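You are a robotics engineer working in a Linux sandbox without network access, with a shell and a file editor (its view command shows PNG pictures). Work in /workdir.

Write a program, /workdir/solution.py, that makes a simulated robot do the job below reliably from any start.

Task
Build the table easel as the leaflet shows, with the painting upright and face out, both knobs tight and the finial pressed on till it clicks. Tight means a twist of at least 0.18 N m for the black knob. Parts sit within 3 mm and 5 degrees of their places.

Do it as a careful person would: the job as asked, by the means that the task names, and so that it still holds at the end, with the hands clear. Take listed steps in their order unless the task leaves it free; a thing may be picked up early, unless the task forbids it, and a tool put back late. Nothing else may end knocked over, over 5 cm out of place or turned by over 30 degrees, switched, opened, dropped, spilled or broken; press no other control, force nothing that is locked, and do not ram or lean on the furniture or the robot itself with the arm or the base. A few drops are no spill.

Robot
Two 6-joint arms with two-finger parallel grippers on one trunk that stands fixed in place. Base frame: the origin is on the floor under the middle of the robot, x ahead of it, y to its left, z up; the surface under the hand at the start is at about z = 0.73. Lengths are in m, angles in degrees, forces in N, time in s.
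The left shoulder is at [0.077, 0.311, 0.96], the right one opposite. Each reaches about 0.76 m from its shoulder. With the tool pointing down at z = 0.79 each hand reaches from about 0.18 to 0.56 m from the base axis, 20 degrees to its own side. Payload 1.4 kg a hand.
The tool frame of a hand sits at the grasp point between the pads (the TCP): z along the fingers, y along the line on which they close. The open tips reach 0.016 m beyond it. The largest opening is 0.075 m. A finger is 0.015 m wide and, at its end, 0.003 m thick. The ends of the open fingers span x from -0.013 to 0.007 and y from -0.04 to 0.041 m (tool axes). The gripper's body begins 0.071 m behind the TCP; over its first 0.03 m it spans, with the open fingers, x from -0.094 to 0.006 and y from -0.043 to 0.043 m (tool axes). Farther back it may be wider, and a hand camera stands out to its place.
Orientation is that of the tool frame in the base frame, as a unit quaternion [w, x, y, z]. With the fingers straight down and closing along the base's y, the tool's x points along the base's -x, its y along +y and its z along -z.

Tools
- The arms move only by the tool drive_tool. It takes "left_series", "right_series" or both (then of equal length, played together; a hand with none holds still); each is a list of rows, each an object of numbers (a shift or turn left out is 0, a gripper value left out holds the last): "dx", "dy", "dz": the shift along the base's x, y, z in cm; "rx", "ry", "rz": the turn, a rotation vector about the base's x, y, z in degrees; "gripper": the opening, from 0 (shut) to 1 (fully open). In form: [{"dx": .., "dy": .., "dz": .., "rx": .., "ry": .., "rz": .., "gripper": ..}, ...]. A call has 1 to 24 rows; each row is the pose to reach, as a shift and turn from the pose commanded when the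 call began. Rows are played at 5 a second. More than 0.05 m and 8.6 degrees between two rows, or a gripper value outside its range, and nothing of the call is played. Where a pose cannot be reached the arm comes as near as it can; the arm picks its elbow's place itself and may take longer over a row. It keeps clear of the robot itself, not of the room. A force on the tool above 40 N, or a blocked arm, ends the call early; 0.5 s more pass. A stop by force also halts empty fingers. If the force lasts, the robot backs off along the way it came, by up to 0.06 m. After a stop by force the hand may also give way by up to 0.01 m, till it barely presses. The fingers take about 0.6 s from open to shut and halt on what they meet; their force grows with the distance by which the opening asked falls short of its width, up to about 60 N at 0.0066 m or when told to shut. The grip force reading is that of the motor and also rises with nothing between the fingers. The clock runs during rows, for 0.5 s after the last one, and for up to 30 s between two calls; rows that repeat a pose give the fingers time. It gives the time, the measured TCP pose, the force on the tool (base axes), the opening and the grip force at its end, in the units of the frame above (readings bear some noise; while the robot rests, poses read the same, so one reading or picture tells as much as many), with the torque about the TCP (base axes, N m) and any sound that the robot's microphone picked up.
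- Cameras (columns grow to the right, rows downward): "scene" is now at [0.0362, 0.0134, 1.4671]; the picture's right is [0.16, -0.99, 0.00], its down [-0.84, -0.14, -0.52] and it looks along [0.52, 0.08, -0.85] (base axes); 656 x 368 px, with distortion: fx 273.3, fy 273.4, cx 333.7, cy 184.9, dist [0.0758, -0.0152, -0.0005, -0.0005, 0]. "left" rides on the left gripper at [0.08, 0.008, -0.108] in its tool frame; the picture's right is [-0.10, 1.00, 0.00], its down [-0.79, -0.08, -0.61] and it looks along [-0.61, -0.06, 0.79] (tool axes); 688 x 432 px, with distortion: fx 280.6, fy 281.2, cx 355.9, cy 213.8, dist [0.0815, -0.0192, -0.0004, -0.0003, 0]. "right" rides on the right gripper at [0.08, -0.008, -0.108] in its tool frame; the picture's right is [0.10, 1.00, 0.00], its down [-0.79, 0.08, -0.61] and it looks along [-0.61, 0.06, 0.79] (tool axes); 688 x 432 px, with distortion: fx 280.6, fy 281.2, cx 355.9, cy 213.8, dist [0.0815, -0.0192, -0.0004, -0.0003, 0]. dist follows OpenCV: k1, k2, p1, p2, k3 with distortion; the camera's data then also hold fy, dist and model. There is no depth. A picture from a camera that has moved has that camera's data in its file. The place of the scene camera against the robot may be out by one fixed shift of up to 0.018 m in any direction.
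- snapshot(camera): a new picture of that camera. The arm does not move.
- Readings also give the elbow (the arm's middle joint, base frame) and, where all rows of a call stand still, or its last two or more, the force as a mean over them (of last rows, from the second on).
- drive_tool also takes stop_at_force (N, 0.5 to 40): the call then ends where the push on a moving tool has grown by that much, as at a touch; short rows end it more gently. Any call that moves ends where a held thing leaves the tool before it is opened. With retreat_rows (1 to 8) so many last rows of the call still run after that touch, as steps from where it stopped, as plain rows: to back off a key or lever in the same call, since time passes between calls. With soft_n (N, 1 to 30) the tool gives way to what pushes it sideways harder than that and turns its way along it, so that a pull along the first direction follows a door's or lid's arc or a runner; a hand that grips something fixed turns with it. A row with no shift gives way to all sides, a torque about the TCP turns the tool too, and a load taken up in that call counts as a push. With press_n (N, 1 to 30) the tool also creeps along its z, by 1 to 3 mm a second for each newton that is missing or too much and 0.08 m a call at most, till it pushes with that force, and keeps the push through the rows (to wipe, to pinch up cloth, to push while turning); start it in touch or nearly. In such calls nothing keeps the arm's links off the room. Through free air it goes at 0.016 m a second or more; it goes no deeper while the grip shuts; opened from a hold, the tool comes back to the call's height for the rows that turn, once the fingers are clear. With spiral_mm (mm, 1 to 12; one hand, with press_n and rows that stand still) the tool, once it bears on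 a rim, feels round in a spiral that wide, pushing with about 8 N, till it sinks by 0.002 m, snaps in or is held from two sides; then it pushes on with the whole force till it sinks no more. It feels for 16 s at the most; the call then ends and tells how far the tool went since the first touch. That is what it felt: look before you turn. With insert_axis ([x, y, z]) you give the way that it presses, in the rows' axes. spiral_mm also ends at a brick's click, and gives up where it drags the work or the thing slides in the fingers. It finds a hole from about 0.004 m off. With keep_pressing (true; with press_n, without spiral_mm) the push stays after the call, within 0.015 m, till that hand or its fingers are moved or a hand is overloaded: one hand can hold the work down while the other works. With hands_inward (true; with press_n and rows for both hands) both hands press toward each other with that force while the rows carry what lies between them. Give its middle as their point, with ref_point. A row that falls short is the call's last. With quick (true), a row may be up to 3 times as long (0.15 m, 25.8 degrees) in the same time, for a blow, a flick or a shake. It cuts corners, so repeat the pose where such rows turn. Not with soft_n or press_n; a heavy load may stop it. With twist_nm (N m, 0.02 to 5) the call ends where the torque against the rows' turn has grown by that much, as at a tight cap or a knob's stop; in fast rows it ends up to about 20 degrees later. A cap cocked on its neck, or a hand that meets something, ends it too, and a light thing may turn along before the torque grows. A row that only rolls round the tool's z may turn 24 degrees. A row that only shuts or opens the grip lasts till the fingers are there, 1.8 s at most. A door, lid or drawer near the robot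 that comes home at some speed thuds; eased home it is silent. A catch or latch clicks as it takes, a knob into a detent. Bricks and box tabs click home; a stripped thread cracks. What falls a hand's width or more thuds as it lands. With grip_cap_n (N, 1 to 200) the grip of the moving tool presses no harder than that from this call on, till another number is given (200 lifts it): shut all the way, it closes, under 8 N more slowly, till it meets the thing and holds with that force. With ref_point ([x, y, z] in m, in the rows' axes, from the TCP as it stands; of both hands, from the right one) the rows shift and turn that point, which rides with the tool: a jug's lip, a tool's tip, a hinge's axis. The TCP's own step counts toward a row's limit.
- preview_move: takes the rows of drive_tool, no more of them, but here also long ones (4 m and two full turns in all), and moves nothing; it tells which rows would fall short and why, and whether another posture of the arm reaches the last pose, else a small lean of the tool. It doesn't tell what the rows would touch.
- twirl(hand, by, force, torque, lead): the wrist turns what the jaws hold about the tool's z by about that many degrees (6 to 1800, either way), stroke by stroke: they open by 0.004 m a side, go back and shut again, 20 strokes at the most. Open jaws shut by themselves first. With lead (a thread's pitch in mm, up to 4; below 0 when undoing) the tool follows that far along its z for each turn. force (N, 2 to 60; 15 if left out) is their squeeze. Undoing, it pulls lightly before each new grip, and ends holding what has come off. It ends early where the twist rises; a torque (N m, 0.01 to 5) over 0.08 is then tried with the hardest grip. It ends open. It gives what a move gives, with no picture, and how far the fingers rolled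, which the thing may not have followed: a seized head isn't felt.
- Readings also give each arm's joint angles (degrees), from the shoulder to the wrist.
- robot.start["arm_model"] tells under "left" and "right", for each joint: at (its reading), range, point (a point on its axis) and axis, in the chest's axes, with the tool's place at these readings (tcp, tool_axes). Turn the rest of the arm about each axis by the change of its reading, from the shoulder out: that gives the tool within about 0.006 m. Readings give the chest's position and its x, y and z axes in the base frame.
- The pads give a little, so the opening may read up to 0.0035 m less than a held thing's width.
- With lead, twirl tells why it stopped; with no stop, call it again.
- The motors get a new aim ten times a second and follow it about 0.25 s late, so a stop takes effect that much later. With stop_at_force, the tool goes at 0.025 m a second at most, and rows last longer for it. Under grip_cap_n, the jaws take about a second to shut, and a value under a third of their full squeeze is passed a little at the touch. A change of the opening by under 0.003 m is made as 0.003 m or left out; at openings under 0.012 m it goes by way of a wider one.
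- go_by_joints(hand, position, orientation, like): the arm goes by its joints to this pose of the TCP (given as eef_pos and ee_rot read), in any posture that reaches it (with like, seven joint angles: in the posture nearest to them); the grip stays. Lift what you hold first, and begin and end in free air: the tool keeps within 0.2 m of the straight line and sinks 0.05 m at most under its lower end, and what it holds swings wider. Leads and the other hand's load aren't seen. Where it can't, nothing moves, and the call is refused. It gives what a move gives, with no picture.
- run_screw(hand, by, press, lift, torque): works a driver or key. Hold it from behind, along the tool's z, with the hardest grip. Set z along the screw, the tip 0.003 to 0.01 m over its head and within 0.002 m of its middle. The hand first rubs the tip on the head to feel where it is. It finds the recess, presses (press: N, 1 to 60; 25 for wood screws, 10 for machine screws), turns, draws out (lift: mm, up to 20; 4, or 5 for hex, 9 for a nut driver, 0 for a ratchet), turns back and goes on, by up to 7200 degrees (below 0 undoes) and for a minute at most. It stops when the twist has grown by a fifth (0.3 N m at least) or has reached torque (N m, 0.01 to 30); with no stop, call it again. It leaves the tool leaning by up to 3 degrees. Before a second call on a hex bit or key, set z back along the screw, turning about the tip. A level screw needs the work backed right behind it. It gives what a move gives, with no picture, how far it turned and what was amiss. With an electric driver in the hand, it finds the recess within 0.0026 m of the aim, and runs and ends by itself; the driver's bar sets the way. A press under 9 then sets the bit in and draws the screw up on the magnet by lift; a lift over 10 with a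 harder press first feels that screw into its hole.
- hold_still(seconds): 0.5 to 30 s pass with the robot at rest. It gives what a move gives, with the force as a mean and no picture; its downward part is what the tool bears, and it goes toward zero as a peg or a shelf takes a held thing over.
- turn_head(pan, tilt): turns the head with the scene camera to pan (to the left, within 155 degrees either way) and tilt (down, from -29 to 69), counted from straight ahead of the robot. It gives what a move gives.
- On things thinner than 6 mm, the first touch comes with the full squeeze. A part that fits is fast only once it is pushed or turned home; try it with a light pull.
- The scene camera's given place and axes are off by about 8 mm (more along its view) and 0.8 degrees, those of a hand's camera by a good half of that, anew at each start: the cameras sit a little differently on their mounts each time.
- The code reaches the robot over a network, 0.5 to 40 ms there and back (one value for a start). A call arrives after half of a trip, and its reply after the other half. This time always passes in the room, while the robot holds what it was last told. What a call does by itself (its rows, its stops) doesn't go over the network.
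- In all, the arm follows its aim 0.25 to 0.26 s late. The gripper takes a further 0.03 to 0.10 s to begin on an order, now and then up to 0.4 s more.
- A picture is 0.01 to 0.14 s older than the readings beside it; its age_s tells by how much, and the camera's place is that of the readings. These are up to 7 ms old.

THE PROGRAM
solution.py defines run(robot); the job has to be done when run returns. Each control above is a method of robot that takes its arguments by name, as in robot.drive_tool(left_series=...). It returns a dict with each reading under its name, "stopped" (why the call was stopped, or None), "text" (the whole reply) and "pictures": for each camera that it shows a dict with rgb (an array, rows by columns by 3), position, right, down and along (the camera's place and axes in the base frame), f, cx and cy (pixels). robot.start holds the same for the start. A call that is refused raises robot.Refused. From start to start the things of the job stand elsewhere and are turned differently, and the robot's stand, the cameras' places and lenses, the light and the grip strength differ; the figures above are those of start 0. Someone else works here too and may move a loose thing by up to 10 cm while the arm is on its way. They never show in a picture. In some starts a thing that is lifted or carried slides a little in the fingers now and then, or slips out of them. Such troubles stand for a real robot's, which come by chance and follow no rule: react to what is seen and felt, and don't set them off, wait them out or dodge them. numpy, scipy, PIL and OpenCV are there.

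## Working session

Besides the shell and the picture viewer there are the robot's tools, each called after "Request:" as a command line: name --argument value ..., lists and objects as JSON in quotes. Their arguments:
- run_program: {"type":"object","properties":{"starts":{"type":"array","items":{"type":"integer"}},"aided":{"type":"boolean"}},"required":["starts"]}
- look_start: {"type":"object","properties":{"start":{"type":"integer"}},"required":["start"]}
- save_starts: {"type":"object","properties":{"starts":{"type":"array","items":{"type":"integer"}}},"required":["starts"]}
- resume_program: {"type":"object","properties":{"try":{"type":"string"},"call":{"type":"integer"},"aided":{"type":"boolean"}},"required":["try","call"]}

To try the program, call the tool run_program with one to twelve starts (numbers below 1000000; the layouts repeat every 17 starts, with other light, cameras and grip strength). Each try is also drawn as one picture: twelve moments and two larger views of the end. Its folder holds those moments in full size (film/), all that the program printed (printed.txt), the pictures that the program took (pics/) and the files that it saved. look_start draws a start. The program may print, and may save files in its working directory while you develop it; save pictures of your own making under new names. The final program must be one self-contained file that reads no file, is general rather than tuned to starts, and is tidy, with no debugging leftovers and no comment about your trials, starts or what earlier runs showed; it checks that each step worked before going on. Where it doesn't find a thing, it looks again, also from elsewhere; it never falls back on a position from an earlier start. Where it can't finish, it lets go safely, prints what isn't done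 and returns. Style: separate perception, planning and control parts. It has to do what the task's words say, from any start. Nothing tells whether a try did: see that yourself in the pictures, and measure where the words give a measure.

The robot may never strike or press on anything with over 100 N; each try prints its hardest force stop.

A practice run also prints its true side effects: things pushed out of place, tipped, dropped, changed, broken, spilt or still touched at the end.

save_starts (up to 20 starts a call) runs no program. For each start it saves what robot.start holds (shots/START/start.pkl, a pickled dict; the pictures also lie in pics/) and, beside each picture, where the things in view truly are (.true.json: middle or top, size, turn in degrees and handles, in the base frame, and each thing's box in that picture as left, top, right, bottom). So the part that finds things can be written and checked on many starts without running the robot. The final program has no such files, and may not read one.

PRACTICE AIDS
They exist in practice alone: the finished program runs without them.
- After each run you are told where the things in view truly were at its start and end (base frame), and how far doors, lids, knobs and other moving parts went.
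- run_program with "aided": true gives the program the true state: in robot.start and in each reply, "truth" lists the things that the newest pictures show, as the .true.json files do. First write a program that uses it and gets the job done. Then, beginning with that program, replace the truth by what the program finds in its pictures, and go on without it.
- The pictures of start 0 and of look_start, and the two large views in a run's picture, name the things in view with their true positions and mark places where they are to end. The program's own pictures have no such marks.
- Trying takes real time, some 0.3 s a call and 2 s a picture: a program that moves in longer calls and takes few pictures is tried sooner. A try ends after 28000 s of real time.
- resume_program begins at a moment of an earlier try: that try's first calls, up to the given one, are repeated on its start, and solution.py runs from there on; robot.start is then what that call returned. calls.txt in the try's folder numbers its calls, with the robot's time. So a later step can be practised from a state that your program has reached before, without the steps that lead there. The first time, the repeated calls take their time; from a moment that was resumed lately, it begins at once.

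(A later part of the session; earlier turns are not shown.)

View /tmp/lk1.png

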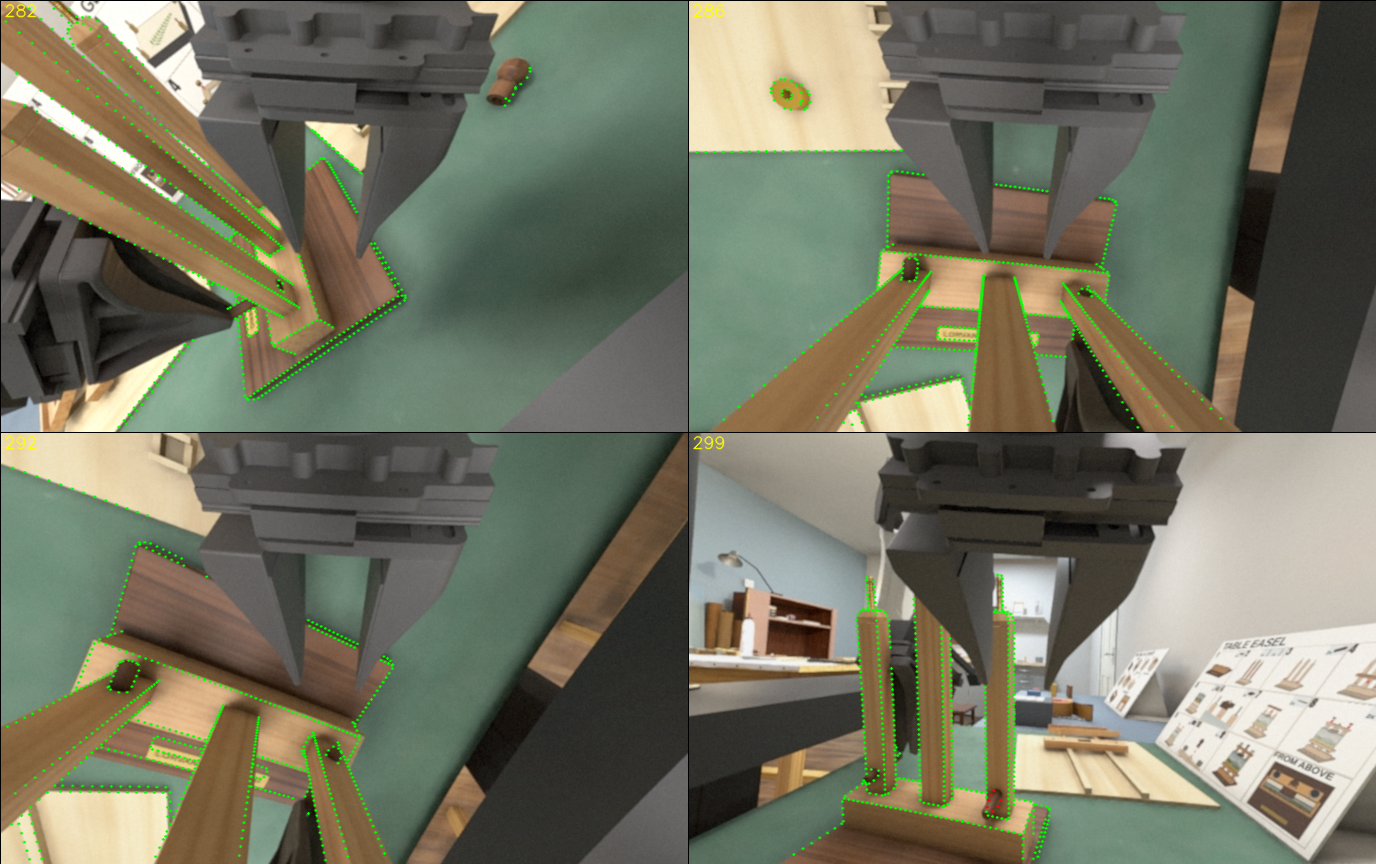

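View /tmp/lk.png

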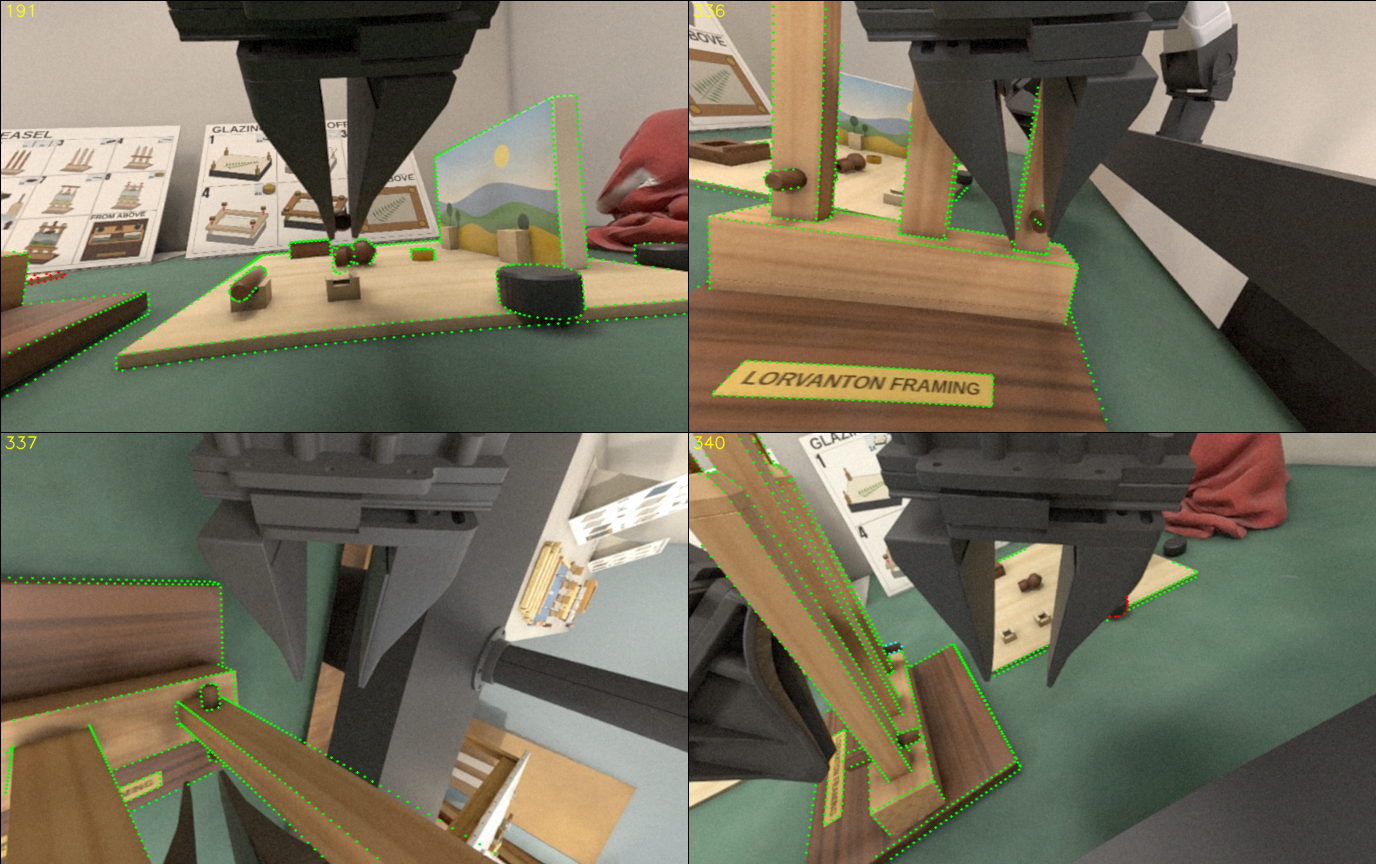

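```bash
cd /workdir/dev; wc -l src/*.py; cat src/n_job.py
```

```text
   131 src/a_geometry.py
   176 src/b_shapes.py
   189 src/c1_parts.py
   174 src/c2_robot.py
    46 src/c3_steps.py
   252 src/d_edges.py
    47 src/e_colours.py
   266 src/f1_world.py
   332 src/f2_view.py
   378 src/g_finder.py
    87 src/h_space.py
   218 src/i_motion.py
   348 src/j_routes.py
    87 src/j_site.py
   159 src/k_rig.py
   212 src/l1_skills.py
   120 src/l2_scouting.py
   510 src/m_fitting.py
   158 src/n_job.py
  3890 total
# ======================================================================
# Control, part 6: the whole job
# ======================================================================

class Job:
    TRIES = 10
    # How far (mm) a part may seem to be off along its axes. Across a hole or a bar it has no room to be off at all.
    LIMITS = {"peg": (6, 6, 1.7), "painting": (1.6, 4.5, 2.5)}

    def __init__(self, robot):
        self.world = World()
        self.rig, self.planner = Rig(robot, self.world), SitePlanner(self.world)
        self.handling = Handling(self.world, self.rig, self.planner)
        self.scouting = Scouting(self.handling)
        self.base, self.site, self.last_places, self.done = self.world.one("base"), None, [], set()

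    def is_home(self, step):
        if step.kind.name in ("knob", "finial"):
            return self.world.at(step).fast
        return np.all(np.abs(self.world.misplacement(step)) / MM < self.LIMITS.get(step.kind.name, (6, 6, 2.3)))

    def stand_base(self, step):
        """Sets the base where the arms reach all of the easel."""
        if self.site is None:
            self.site = self.planner.site()
        off = step_between(self.site, self.base.pose)
        if self.base.holder or np.linalg.norm(off[:3]) > 8 * MM or np.linalg.norm(off[3:]) > 4 * DEG:
            self.handling.put_down(self.base, self.handling.bring(self.base, resting(self.site, step.kind)))
        self.base.place = step

    def choose(self, spare, goal):
        for thing in spare:
            self.handling.examine(thing)
        return self.planner.easiest(spare, goal)[0] if len(spare) > 1 else spare[0]

    def look_at(self, step):
        """Looks anew at a part that sits in the easel."""
        thing = self.world.at(step)
        self.world.loosen(thing, thing.surprises)
        for hand in self.world.hands.values():
            with contextlib.suppress(Setback):
                Fitting(self.handling, step, thing, hand).inspect(0.45 * MM if step.kind.name == "peg" else 0.8 * MM)
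        note("LOOK AT", step.name, self.world.misplacement(step) / MM)  # DEV

    def mend(self, step, fitting):
        """Pushes a part along if it has only slid, and else takes it anew."""
        thing, way = self.world.at(step), way_home(self.world, step)
        if self.is_home(step):
            return
        if abs(way @ step.kind.slide) > 0.6 * np.linalg.norm(way) and len(self.planner.failures) < 2:
            with contextlib.suppress(OutOfReach):
                return Nudging(self.handling, step, thing).run()
        if step.kind.name == "painting" and self.world.one("holder").place:
            raise OutOfReach(thing)
        hand, tool, width = self.planner.best_finisher(thing)
        self.handling.seize(hand, thing, tool, width)
        fitting(self.handling, step, thing).run(is_in=True)

    def fit(self, step):
        """Fits a step's part, or sets right one that is in but not at its place."""
        thing, fitting = self.world.at(step), FITTINGS.get(step.kind.name, Fitting)
        if not thing:
            spare = [thing for thing in self.world.all(step.kind.name) if not thing.place]
            goal = goal_of(step, self.base.pose @ EASEL)
            thing = next((thing for thing in spare if thing.holder), None) or self.choose(spare, goal)
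            self.world.relabel(thing, inverse(self.handling.bring(thing, goal)) @ goal.pose)
            checkpoint(self.rig, "holding " + step.name, site=self.site)  # DEV
            fitting(self.handling, step, thing).run()
        elif fitting is not Threading and not self.is_home(step):
            self.look_at(step)
            self.mend(step, fitting)
        if fitting is Threading and not thing.fast:
            checkpoint(self.rig, "threaded", site=self.site)  # DEV
            Tightening(self.handling, step, thing).run()
        if not self.is_home(step):
            if np.linalg.norm(self.world.misplacement(step) * (1, 1, 0) * (1 - step.kind.slide)) > 15 * MM:
                self.world.put(thing, thing.pose, spread(1, 1), None, thing)
                thing.place = None
            raise Setback(f"the {step.name} is not at its place")

    def recover(self, setback):
        """Notes what has failed, and forgets a thing that is not where it was believed to be."""
        if self.handling.attempt and not isinstance(setback, Slipped):
            self.planner.failures.append(self.handling.attempt)
        self.handling.attempt = None
        thing = setback.thing if isinstance(setback, Missing) else None
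        hand = thing and thing.holder
        if hand and not isinstance(setback, Slipped) and abs(hand.opening - thing.width) < 4.5 * MM:
            self.handling.shake(hand, 3, 5)
        elif thing is self.base or thing and thing.place not in self.done:
            self.last_places = [thing.middle]
            if hand:
                self.world.forget(thing)
                self.handling.open_and_withdraw(hand, thing.width)
            self.scouting.park_hands()
            self.world.forget(thing)
            thing.place = thing.place if thing is self.base else None

    def work_at(self, step):
        """Does a step, if need be in several tries."""
        setback, self.planner.failures = None, []
        for _ in range(self.TRIES):
            note("STEP", step.name)  # DEV
            try:
                if setback:
                    self.recover(setback)
                self.scouting.catch_up(self.last_places)
                (self.fit if step.hosts else self.stand_base)(step)
                self.done.add(step)
                checkpoint(self.rig, step.name, site=self.site)  # DEV
                return
            except Setback as trouble:
                setback = trouble
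                print(f"{step.name}: {setback}")
                note("SETBACK", setback)  # DEV
        if not (self.world.at(step) and self.base.known):
            raise setback

    def look_back(self, step):
        """Looks again at a part that only friction keeps at its place, and sets it right if it has crept."""
        self.look_at(step)
        if not self.is_home(step):
            self.work_at(step)
            if np.linalg.norm(self.world.misplacement(step)) > 3 * MM:
                self.done.discard(step)

    def build(self):
        for step in STEPS:
            if step in self.done or STEPS.index(step) >= UPTO: continue  # DEV
            self.work_at(step)
            if step.name in ("right collar", "left knob", "right knob", "finial"):
                for earlier in STEPS:
                    if earlier.kind.name == "peg" or earlier.kind.name == "painting" and step is STEPS[-1]:
                        self.look_back(earlier)

    def let_go(self):
        """Puts down whatever a hand still holds, and takes both hands clear."""
        for thing in self.world.things:
            if thing.holder:
                space = self.planner.space(without=thing)
                route = self.planner.by_table(thing.kind, self.planner.takers(thing, space), {}, space)
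                if route:
                    self.handling.put_down(thing, route.pose)
        self.scouting.park_hands()

    def run(self):
        for stage in (self.build, self.let_go):
            try:
                stage()
            except Exception as trouble:
                traceback.print_exc(file=__import__("sys").stdout) if not isinstance(trouble, Setback) else None  # DEV
                print(f"Giving up: {trouble}")
        undone = [step.name for step in STEPS if step not in self.done]
        print("Not done: " + ", ".join(undone) if undone else "The easel is built.")


def run(robot):
    Job(robot).run()
```

```bash
cd /workdir/dev; sed -n 1,420p src/m_fitting.py
```

```text
# ======================================================================
# Control, part 4: fitting a held part into its place
# ======================================================================

HOVER = 6 * MM
# The pegs slope, and creep backward while the uprights are worked on. So they are set a little forward.
PEG_LEAD = 0.6 * MM


class Fitting:
    """One step of the leaflet, from the moment at which a hand holds the part the right way."""

    tap = 0.0

    def __init__(self, handling, step, thing, hand=None):
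        self.handling, self.world, self.rig, self.planner = handling, handling.world, handling.rig, handling.planner
        self.step, self.thing, self.hand = step, thing, hand or thing.holder
        self.watcher = self.world.other(self.hand)
        self.base = self.world.one("base")
        self.hosts = [self.world.at(host) for host in step.hosts]
        self.marks, self.seen, self.open_grasp, self.aside = step.tips, set(), None, np.eye(4)

    @property
    def grasp(self):
        """The tool's pose in the part's axes, also while the fingers are open round it."""
        return inverse(self.thing.local) if self.thing.holder else self.open_grasp

    def part_at(self, height):
        """Where the part belongs at that height over its place, as its hosts now stand."""
        poses = np.array([host.pose @ inverse(host.place.place) @ self.step.lifted(height) for host in self.hosts])
        if len(poses) == 1:
            return poses[0]
        ends = transform_each(poses, self.step.tips)
        return frame(poses[:, :3, 2].sum(0), ends[1] - ends[0], ends.mean(0)) @ shift(*-self.step.tips.mean(0))

    def tool_at(self, height, spin=0.0):
        return self.aside @ self.part_at(height) @ turn_z(spin) @ self.grasp

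    @property
    def out(self):
        return unit(self.part_at(1.0)[:3, 3] - self.part_at(0.0)[:3, 3])

    @property
    def height(self):
        return np.max((apply(self.thing.pose, self.step.tips) - apply(self.part_at(0), self.step.tips)) @ self.out)

    @property
    def offsets(self):
        """How far each mark on the part is beside its way."""
        off = apply(self.thing.pose, self.marks) - apply(self.part_at(self.height), self.marks)
        return off - np.outer(off @ self.out, self.out)

    def report(self, tag):  # DEV
        R = self.world.at(STEPS[0]).pose[:3, :3] @ EASEL[:3, :3]  # DEV
        note("  %s height %.1f off" % (tag, self.height * 1e3), (self.offsets @ R * 1e3).round(1).tolist(), "rot", (R.T @ self.thing.pose[:3, :3] @ step_between(self.part_at(0), self.thing.pose)[3:] / DEG).round(1), "sd %.2f" % (self.doubt_measure()(self.world.cov) * 1e3), "F", self.rig.reply[self.hand.name + "_wrist_force"], "base", (self.base.pose[:2, 3] * 1e3).round(), round(heading(self.base.pose) / DEG))  # DEV

    def doubt_measure(self):
        """A function that tells from a covariance how well the marks are known against the hosts."""
        slopes = np.concatenate([
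            self.world.slope(self.thing, host, frame(self.out, (0.6, 0.7, 0.4), mark))[:3] * [[1], [1], [0.5]]
            for host, mark in zip(itertools.cycle(self.hosts), apply(self.thing.pose, self.marks))])
        return lambda covariance: math.sqrt(np.trace(slopes @ covariance @ slopes.T) / len(self.marks))

    def glance(self):
        """Looks with each camera that can tell something from where it is."""
        nodes, doubt = [self.thing] + self.hosts, self.doubt_measure()
        for hand in (self.hand, self.watcher):
            if doubt(View(self.world, hand.lens, hand.camera).promise(nodes)) < 0.85 * doubt(self.world.cov):
                self.seen |= self.handling.look(hand, nodes)
        self.report("seen")  # DEV

    def sweep(self):
        """Some poses that the working hand goes through."""
        heights = np.linspace(0, self.step.travel + STAND_OFF, 2 + int(self.step.travel / 0.05))
        return [self.tool_at(0) @ shift(z=-BACK_OFF)] + [self.tool_at(height) for height in heights]

    def inspect(self, enough):
        """Takes the other hand round till its pictures show the part well enough against its hosts."""
        nodes, doubt = [self.thing] + self.hosts, self.doubt_measure()
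        for _ in range(3):
            if doubt(self.world.cov) < enough:
                break
            postures = [] if self.grasp is None else self.hand.frames_for(np.array(self.sweep()))
            sweep = [pair for frames in postures if np.all(np.isfinite(frames)) for pair in arm_shapes(frames, self.hand.opening)]
            marks = apply(self.thing.pose, self.marks)
            posture, left = self.planner.best_outlook(self.watcher, nodes, [marks.mean(0), *marks], doubt, self.planner.space(arm=self.hand, more=sweep))
            note("  outlook %.2f -> %.2f" % (doubt(self.world.cov) * 1e3, left * 1e3))  # DEV
            if left > doubt(self.world.cov) or posture is self.watcher.q:
                break
            with contextlib.suppress(Stopped):
                self.handling.go(self.watcher, posture)
            self.seen |= self.handling.look(self.watcher, nodes)
            self.report("seen")  # DEV

    def push_of(self, force):
        """The force and torque at the tool that push the part along its way."""
        along = -self.hand.pose[:3, :3].T @ self.out * force
        return np.r_[along, np.cross(apply(inverse(self.grasp), self.step.tips).mean(0), along)]

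    def move(self, height, speed=0.025, force=0.0, free=False):
        """Leads the part along its way. A slanted wrist gives way to one side under a push, unless it is told the force."""
        astray = not free and np.linalg.norm(self.offsets, axis=1).max() > 1.5 * MM and self.height < self.step.travel
        self.rig.line(self.hand, self.tool_at(height), speed, [self.tool_at(self.height + 0.5 * MM)] * int(astray),
                      push=self.push_of(force), free=free)
        self.report("move to %.1f:" % (height * 1e3))  # DEV

    def review(self, enough=math.inf):
        """Looks again after a touch: the part may sit otherwise in the fingers, and the base may have shifted."""
        self.handling.shake(self.hand, 0.45, 0.7)
        self.world.loosen(self.base, on_a_level(self.base.pose, 0.3, 0.2))
        self.glance()
        self.inspect(enough)

    def approach(self):
        travel = self.step.travel
        self.handling.make_room(self.hand, self.sweep())
        self.handling.go(self.hand, self.hand.joints_to_reach(self.tool_at(travel + STAND_OFF)))
        self.move(travel + 2 * HOVER, free=True)
        self.glance()
        self.inspect(0.45 * MM)
        if self.seen.isdisjoint(self.hosts):
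            raise Missing(self.base)
        if self.thing not in self.seen:
            raise Missing(self.thing)

    def enter(self, depth):
        """Taps till the part goes in; the later taps feel round in a spiral."""
        travel = self.step.travel
        for count in range(10):
            across = (frame(self.out, (0.6, 0.7, 0.4)) @ turn_z(count * 137 * DEG))[:3, 0]
            self.aside = shift(*across * np.clip(0.3 * (count - 1), 0, 1) * MM)
            self.move(travel + HOVER, free=True)
            for deeper in (0, 5 * MM, 10 * MM):
                self.move(travel - depth - deeper, force=self.tap)
                self.review()
                if self.height < travel - 0.6 * depth:
                    self.aside = np.eye(4)
                    return
                self.inspect(0.6 * MM)
                if self.height > travel - 0.8 * MM or np.abs(self.offsets).max() > 2.5 * MM:
                    break
            self.move(travel + 2 * HOVER, free=True)
        raise Setback(f"the {self.step.name} does not go in")

    def work_in(self, force):
        """Rocks a part that binds about its tips, pushing it on a little; then eases off."""
        start = self.height
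        pivot = frame(self.step.out, (0.6, 0.7, 0.4), apply(self.step.lifted(0), self.step.tips).mean(0))
        pivot = inverse(self.step.lifted(0)) @ pivot
        lean = min(2.5 * DEG, 2.5 * MM / np.linalg.norm(self.grasp[:3, 3] - pivot[:3, 3]))
        tools = [self.part_at(start - 3 * MM * t) @ pivot @ turn(lean * math.sin(math.pi * t) * (X * math.cos(a) + Y * math.sin(a)))
                 @ inverse(pivot) @ self.grasp for t, a in zip(np.linspace(0, 1, 20), np.arange(20) * 50 * DEG)]
        self.rig.follow(self.hand, self.hand.joints_to_reach(np.array(tools)), self.push_of(force), free=False)
        self.report("worked %d" % force)  # DEV
        self.move(self.height)

    def slide_home(self):
        self.move(-2 * MM, 0.05)
        for force in (3, 5, 5, 8, 8, 12, 12, 16, 16, 0):
            self.review(1.0 * MM)
            if self.height < 1.2 * MM:
                return
            before = self.height
            self.work_in(force)
            if before - self.height > 2 * MM and self.height > 3 * MM:
                self.move(-2 * MM, 0.03)
        raise Setback(f"the {self.step.name} does not go home")

    def placed_at(self, height):
        """The pose in which the part would rest at that height."""
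        return self.part_at(height) @ inverse(self.step.lifted(0)) @ self.step.place

    def leave_at(self, height, covariance):
        """From now on the part counts as a piece of the easel."""
        self.world.put(self.thing, self.placed_at(height), covariance, self.base, self.base)
        self.thing.place = self.step

    def let_go(self, height=0.0):
        """Opens the hand, and makes sure that the part stays."""
        self.leave_at(height, spread(1.5, 0.7))
        self.open_grasp = None
        self.handling.open_and_withdraw(self.hand, self.thing.width)
        self.seen = self.handling.look(self.hand, [self.thing]) | self.handling.look(self.watcher, [self.thing])
        self.inspect(1.0 * MM)
        note("  placed", six(step_between(self.base.pose @ EASEL @ self.step.place, self.thing.pose)), self.world.misplacement(self.step) * 1e3)  # DEV
        if self.thing not in self.seen:
            self.find_on_its_way(max(height, 0.3 * self.step.travel))

    def find_on_its_way(self, highest):
        """Looks for a part that was let go anywhere from its place up to some height."""
        heights = np.arange(0, highest + 5 * MM, 6 * MM)
        doubt = spread_at(self.thing.pose, frame(self.out, (0.6, 0.7, 0.4), self.thing.middle), spread((1, 1, 3), 1.5))
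        in_view = False
        for hand in (self.hand, self.watcher):
            view = View(self.world, self.rig.picture(hand.name), hand.camera)
            view.check([thing for thing in self.world.things if thing.root is self.base and thing is not self.thing])
            merits = view.merits_at(self.thing, [inverse(self.thing.pose) @ self.placed_at(height) for height in heights], doubt)
            note("  on its way", merits.round(2))  # DEV
            if merits.max() > 0.62:
                self.leave_at(heights[merits.argmax()], doubt)
                view.match([self.thing])
                return
            in_view |= merits[0] > 0
        if in_view:
            raise Missing(self.thing)

    def break_off(self, setback):
        """After a setback, a part that is well in is left there, and one that is not is drawn clear."""
        if not self.thing.holder or np.abs(self.offsets).max() > 8 * MM or self.height > self.step.travel + STAND_OFF:
            return
        easel_lost = isinstance(setback, Missing) and setback.thing is self.base
        if isinstance(setback, Slipped) or self.height < self.step.travel - 5 * MM and not easel_lost:
            self.let_go(max(self.height, 0.0))
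            raise Setback(str(setback))
        self.rig.line(self.hand, shift(*self.out * (self.step.travel + STAND_OFF - self.height)) @ self.hand.pose, 0.03, free=False)

    def put_in(self):
        self.approach()
        self.enter(min(7 * MM, self.step.travel))

    def finish(self):
        self.slide_home()
        self.let_go()

    def run(self, is_in=False):
        self.handling.attempt = self.hand, self.tool_at(0)
        try:
            if not is_in:
                self.put_in()
            self.finish()
        except Setback as setback:
            self.break_off(setback)
            raise


class Pegging(Fitting):
    """A peg has no stop, so it is slid to its depth by eye. It pivots between the pads easily, and then it binds."""

    tap = 0.5

    def __init__(self, *arguments):
        super().__init__(*arguments)
        self.marks = np.r_[self.step.tips, -0.7 * self.step.tips]

    def regrip(self):
        """Lets the peg find its own line in the hole, and takes it anew."""
        self.open_grasp = self.grasp
        self.leave_at(self.height, spread((0.8, 0.8, 1.0), 2.5))
        self.rig.grip(self.hand, self.thing.width + LEAVING_SLACK)
        self.glance()
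        self.inspect(0.7 * MM)
        self.rig.line(self.hand, self.tool_at(self.height), 0.02, free=False)
        self.handling.close_on(self.hand, self.thing, self.grasp, self.thing.width)
        self.report("regripped")  # DEV

    def slide_home(self):
        stalls = 0
        for _ in range(14):
            before = self.height
            way = np.clip(PEG_LEAD - before, -10 * MM, 4 * MM)
            self.move(before + way, 0.015, force=-np.clip(way / (6 * MM), -1.0, 1.0))
            self.review(0.8 * MM)
            if abs(self.height - PEG_LEAD) < 0.9 * MM:
                return
            stalls = stalls + 1 if (self.height - before) / way < 0.35 else 0
            if stalls >= 2 and self.height < self.step.travel - 7 * MM:
                self.regrip()
                stalls = 0
        raise Setback(f"the {self.step.name} does not come to its depth")

    def finish(self):
        self.slide_home()
        self.let_go(self.height)


def way_home(world, step):
    """The shift, in its own axes, that would bring a step's part to where it is wanted."""
    return -world.misplacement(step) - Z * PEG_LEAD * (step.kind.name == "peg")


class Nudging(Fitting):
    """Pushes a peg or the painting along to its place with the shut fingertips, bit by bit and by eye."""

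    def __init__(self, handling, step, thing):
        way = thing.kind.slide * (thing.kind.slide @ way_home(handling.world, step))
        hand, touch = handling.planner.best_nudge(thing, way)
        super().__init__(handling, step, thing, hand)
        self.open_grasp, self.toward = touch, unit(way)

    @property
    def rest(self):
        return way_home(self.world, self.step) @ self.toward

    @property
    def advance(self):
        """How far the fingertips are beyond the end of the part as it is believed."""
        return ((inverse(self.thing.pose) @ self.hand.pose - self.grasp) @ FINGERTIP)[:3, 3] @ self.toward

    def tool_beyond(self, advance):
        return self.thing.pose @ shift(*advance * self.toward) @ self.grasp

    def sweep(self):
        return [self.tool_beyond(-RUN_UP) @ shift(z=-BACK_OFF), self.tool_beyond(-RUN_UP), self.tool_beyond(self.rest)]

    def push_along(self):
        extra = -1.2 * MM
        for _ in range(8):
            before, rest = self.advance, self.rest
            self.rig.line(self.hand, self.tool_beyond(rest + extra), 0.01, free=False)
            pushed = max(self.advance - max(before, 0.0), 0.0)
            self.thing.local = self.thing.local @ shift(*pushed * self.toward)
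            self.world.loosen(self.thing, spread(0.2 + 1.5 * self.thing.kind.slide, 0.3))
            self.review(0.45 * MM)
            note("  nudged: rest %.1f -> %.1f, advance %.1f -> %.1f, pushed %.1f" % (rest / MM, self.rest / MM, before / MM, self.advance / MM, pushed / MM))  # DEV
            if self.rest < 0.9 * MM:
                return
            extra = max(self.advance - 0.3 * MM, extra + 0.3 * MM) if rest - self.rest < 0.6 * MM else self.advance - 0.3 * MM
        raise Setback(f"the {self.step.name} does not slide")

    def run(self):
        self.handling.attempt = self.hand, self.tool_beyond(0.0)
        self.handling.make_room(self.hand, self.sweep())
        self.handling.go(self.hand, self.hand.joints_to_reach(self.sweep()[0]), 0.0)
        try:
            for gap in (RUN_UP, 5 * MM):
                self.handling.look(self.hand, [self.thing])
                self.rig.line(self.hand, self.tool_beyond(-gap), 0.03, free=False)
            self.handling.look(self.hand, [self.thing])
            self.push_along()
        finally:
            entry, start, _ = self.sweep()
            self.rig.line(self.hand, entry, via=[start], free=False)


class Pressing(Fitting):
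    """The finial is pushed on till it clicks."""

    def __init__(self, *arguments):
        super().__init__(*arguments)
        self.clicks_before = self.rig.clicks

    def put_in(self):
        self.approach()
        self.enter(4 * MM)

    def finish(self):
        for force in (3, 3, 8, 14, 19, 23, 27, 31, 35):
            height = self.height
            self.move(max(height - 5 * MM, -MM), 0.003, force)
            self.move(min(height, max(self.height, 0.0)))
            self.review()
            if self.rig.clicks > self.clicks_before:
                self.thing.fast = True
                return self.let_go()
        raise Setback("the finial does not click")


# ======================================================================
# Control, part 5: screwing the knobs on
# ======================================================================

THREAD_PITCH = 1.0 * MM
SPIN_STEP = 7.5 * DEG


class Turning(Fitting):
    """Strokes about a stud's axis, along which the tool need not lie."""

    def spins(self):
        """The longest clockwise series of spins that the arm can go through."""
        spins = -np.arange(96) * SPIN_STEP
        postures = self.hand.joints_to_reach(np.array([self.tool_at(self.step.travel / 2, spin) for spin in spins]))
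        good = joint_room(postures) > 7 * DEG
        if self.thing.holder:
            above = np.array([self.tool_at(self.step.travel + STAND_OFF, spin) for spin in spins])
            good &= joint_room(self.hand.joints_to_reach(above)) > 1.5 * DEG
        balls = arm_balls(self.hand.frames_at(postures[good]), hand_balls(self.thing.width + TAKING_SLACK))
        good[good] = self.planner.space(without=self.thing).clearance(balls) > 3 * MM
        runs = [list(run) for is_good, run in itertools.groupby(range(len(spins)), good.item) if is_good]
        if max(map(len, runs), default=0) < 5:
            raise Setback(f"the {self.hand.name} hand has no room to turn the {self.step.name}")
        return spins[max(runs, key=len)[:26]]

    def sweep(self):
        return [self.tool_at(self.step.travel / 2, spin) for spin in self.spins()[::-3]] + super().sweep()

    def stroke(self, start, end, height, per_row=SPIN_STEP, **options):
        tools = [self.tool_at(height, start + t * (end - start)) for t in eased(abs(end - start) / per_row)]
        self.rig.follow(self.hand, self.hand.joints_to_reach(np.array(tools)), free=False, **options)
        note("  stroke %d" % ((end - start) / DEG), six(step_between(self.part_at(height) @ turn_z(end), self.hand.pose @ inverse(self.grasp))), "T %.2f" % self.torque, self.hand.opening)  # DEV

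    @property
    def torque(self):
        """How hard the knob holds against the hand, with the arm's own friction."""
        return np.dot(self.rig.reply[f"{self.hand.name}_torque"], self.out)


class Threading(Turning):
    """Sets a knob on its stud and gives it a first stroke, so that it stays there."""

    def put_in(self):
        spins = self.spins()
        self.world.relabel(self.thing, turn_z(-spins[0]))
        self.approach()
        travel, end = self.step.travel, spins[-1] - spins[0]
        for _ in range(6):
            self.move(travel + HOVER, free=True)
            self.move(travel - 4 * MM, force=0.5)
            self.review(0.5 * MM)
            if np.linalg.norm(self.offsets) < (2.5 * MM if self.height < travel - MM else 1.9 * MM):
                self.stroke(0, end, travel - 3.5 * MM, 6 * DEG, push=self.push_of(1.0))
                self.review(0.5 * MM)
                if abs(self.height - (travel - 2.5 * MM)) < 1.8 * MM and np.abs(self.offsets).max() < 1.5 * MM:
                    return
                self.stroke(end, 0, travel + 3 * MM, twist_nm=0.25)
            self.move(travel + 2 * HOVER, free=True)
        raise Setback(f"the {self.step.name} does not take the thread")

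    def finish(self):
        self.let_go(self.height)
```

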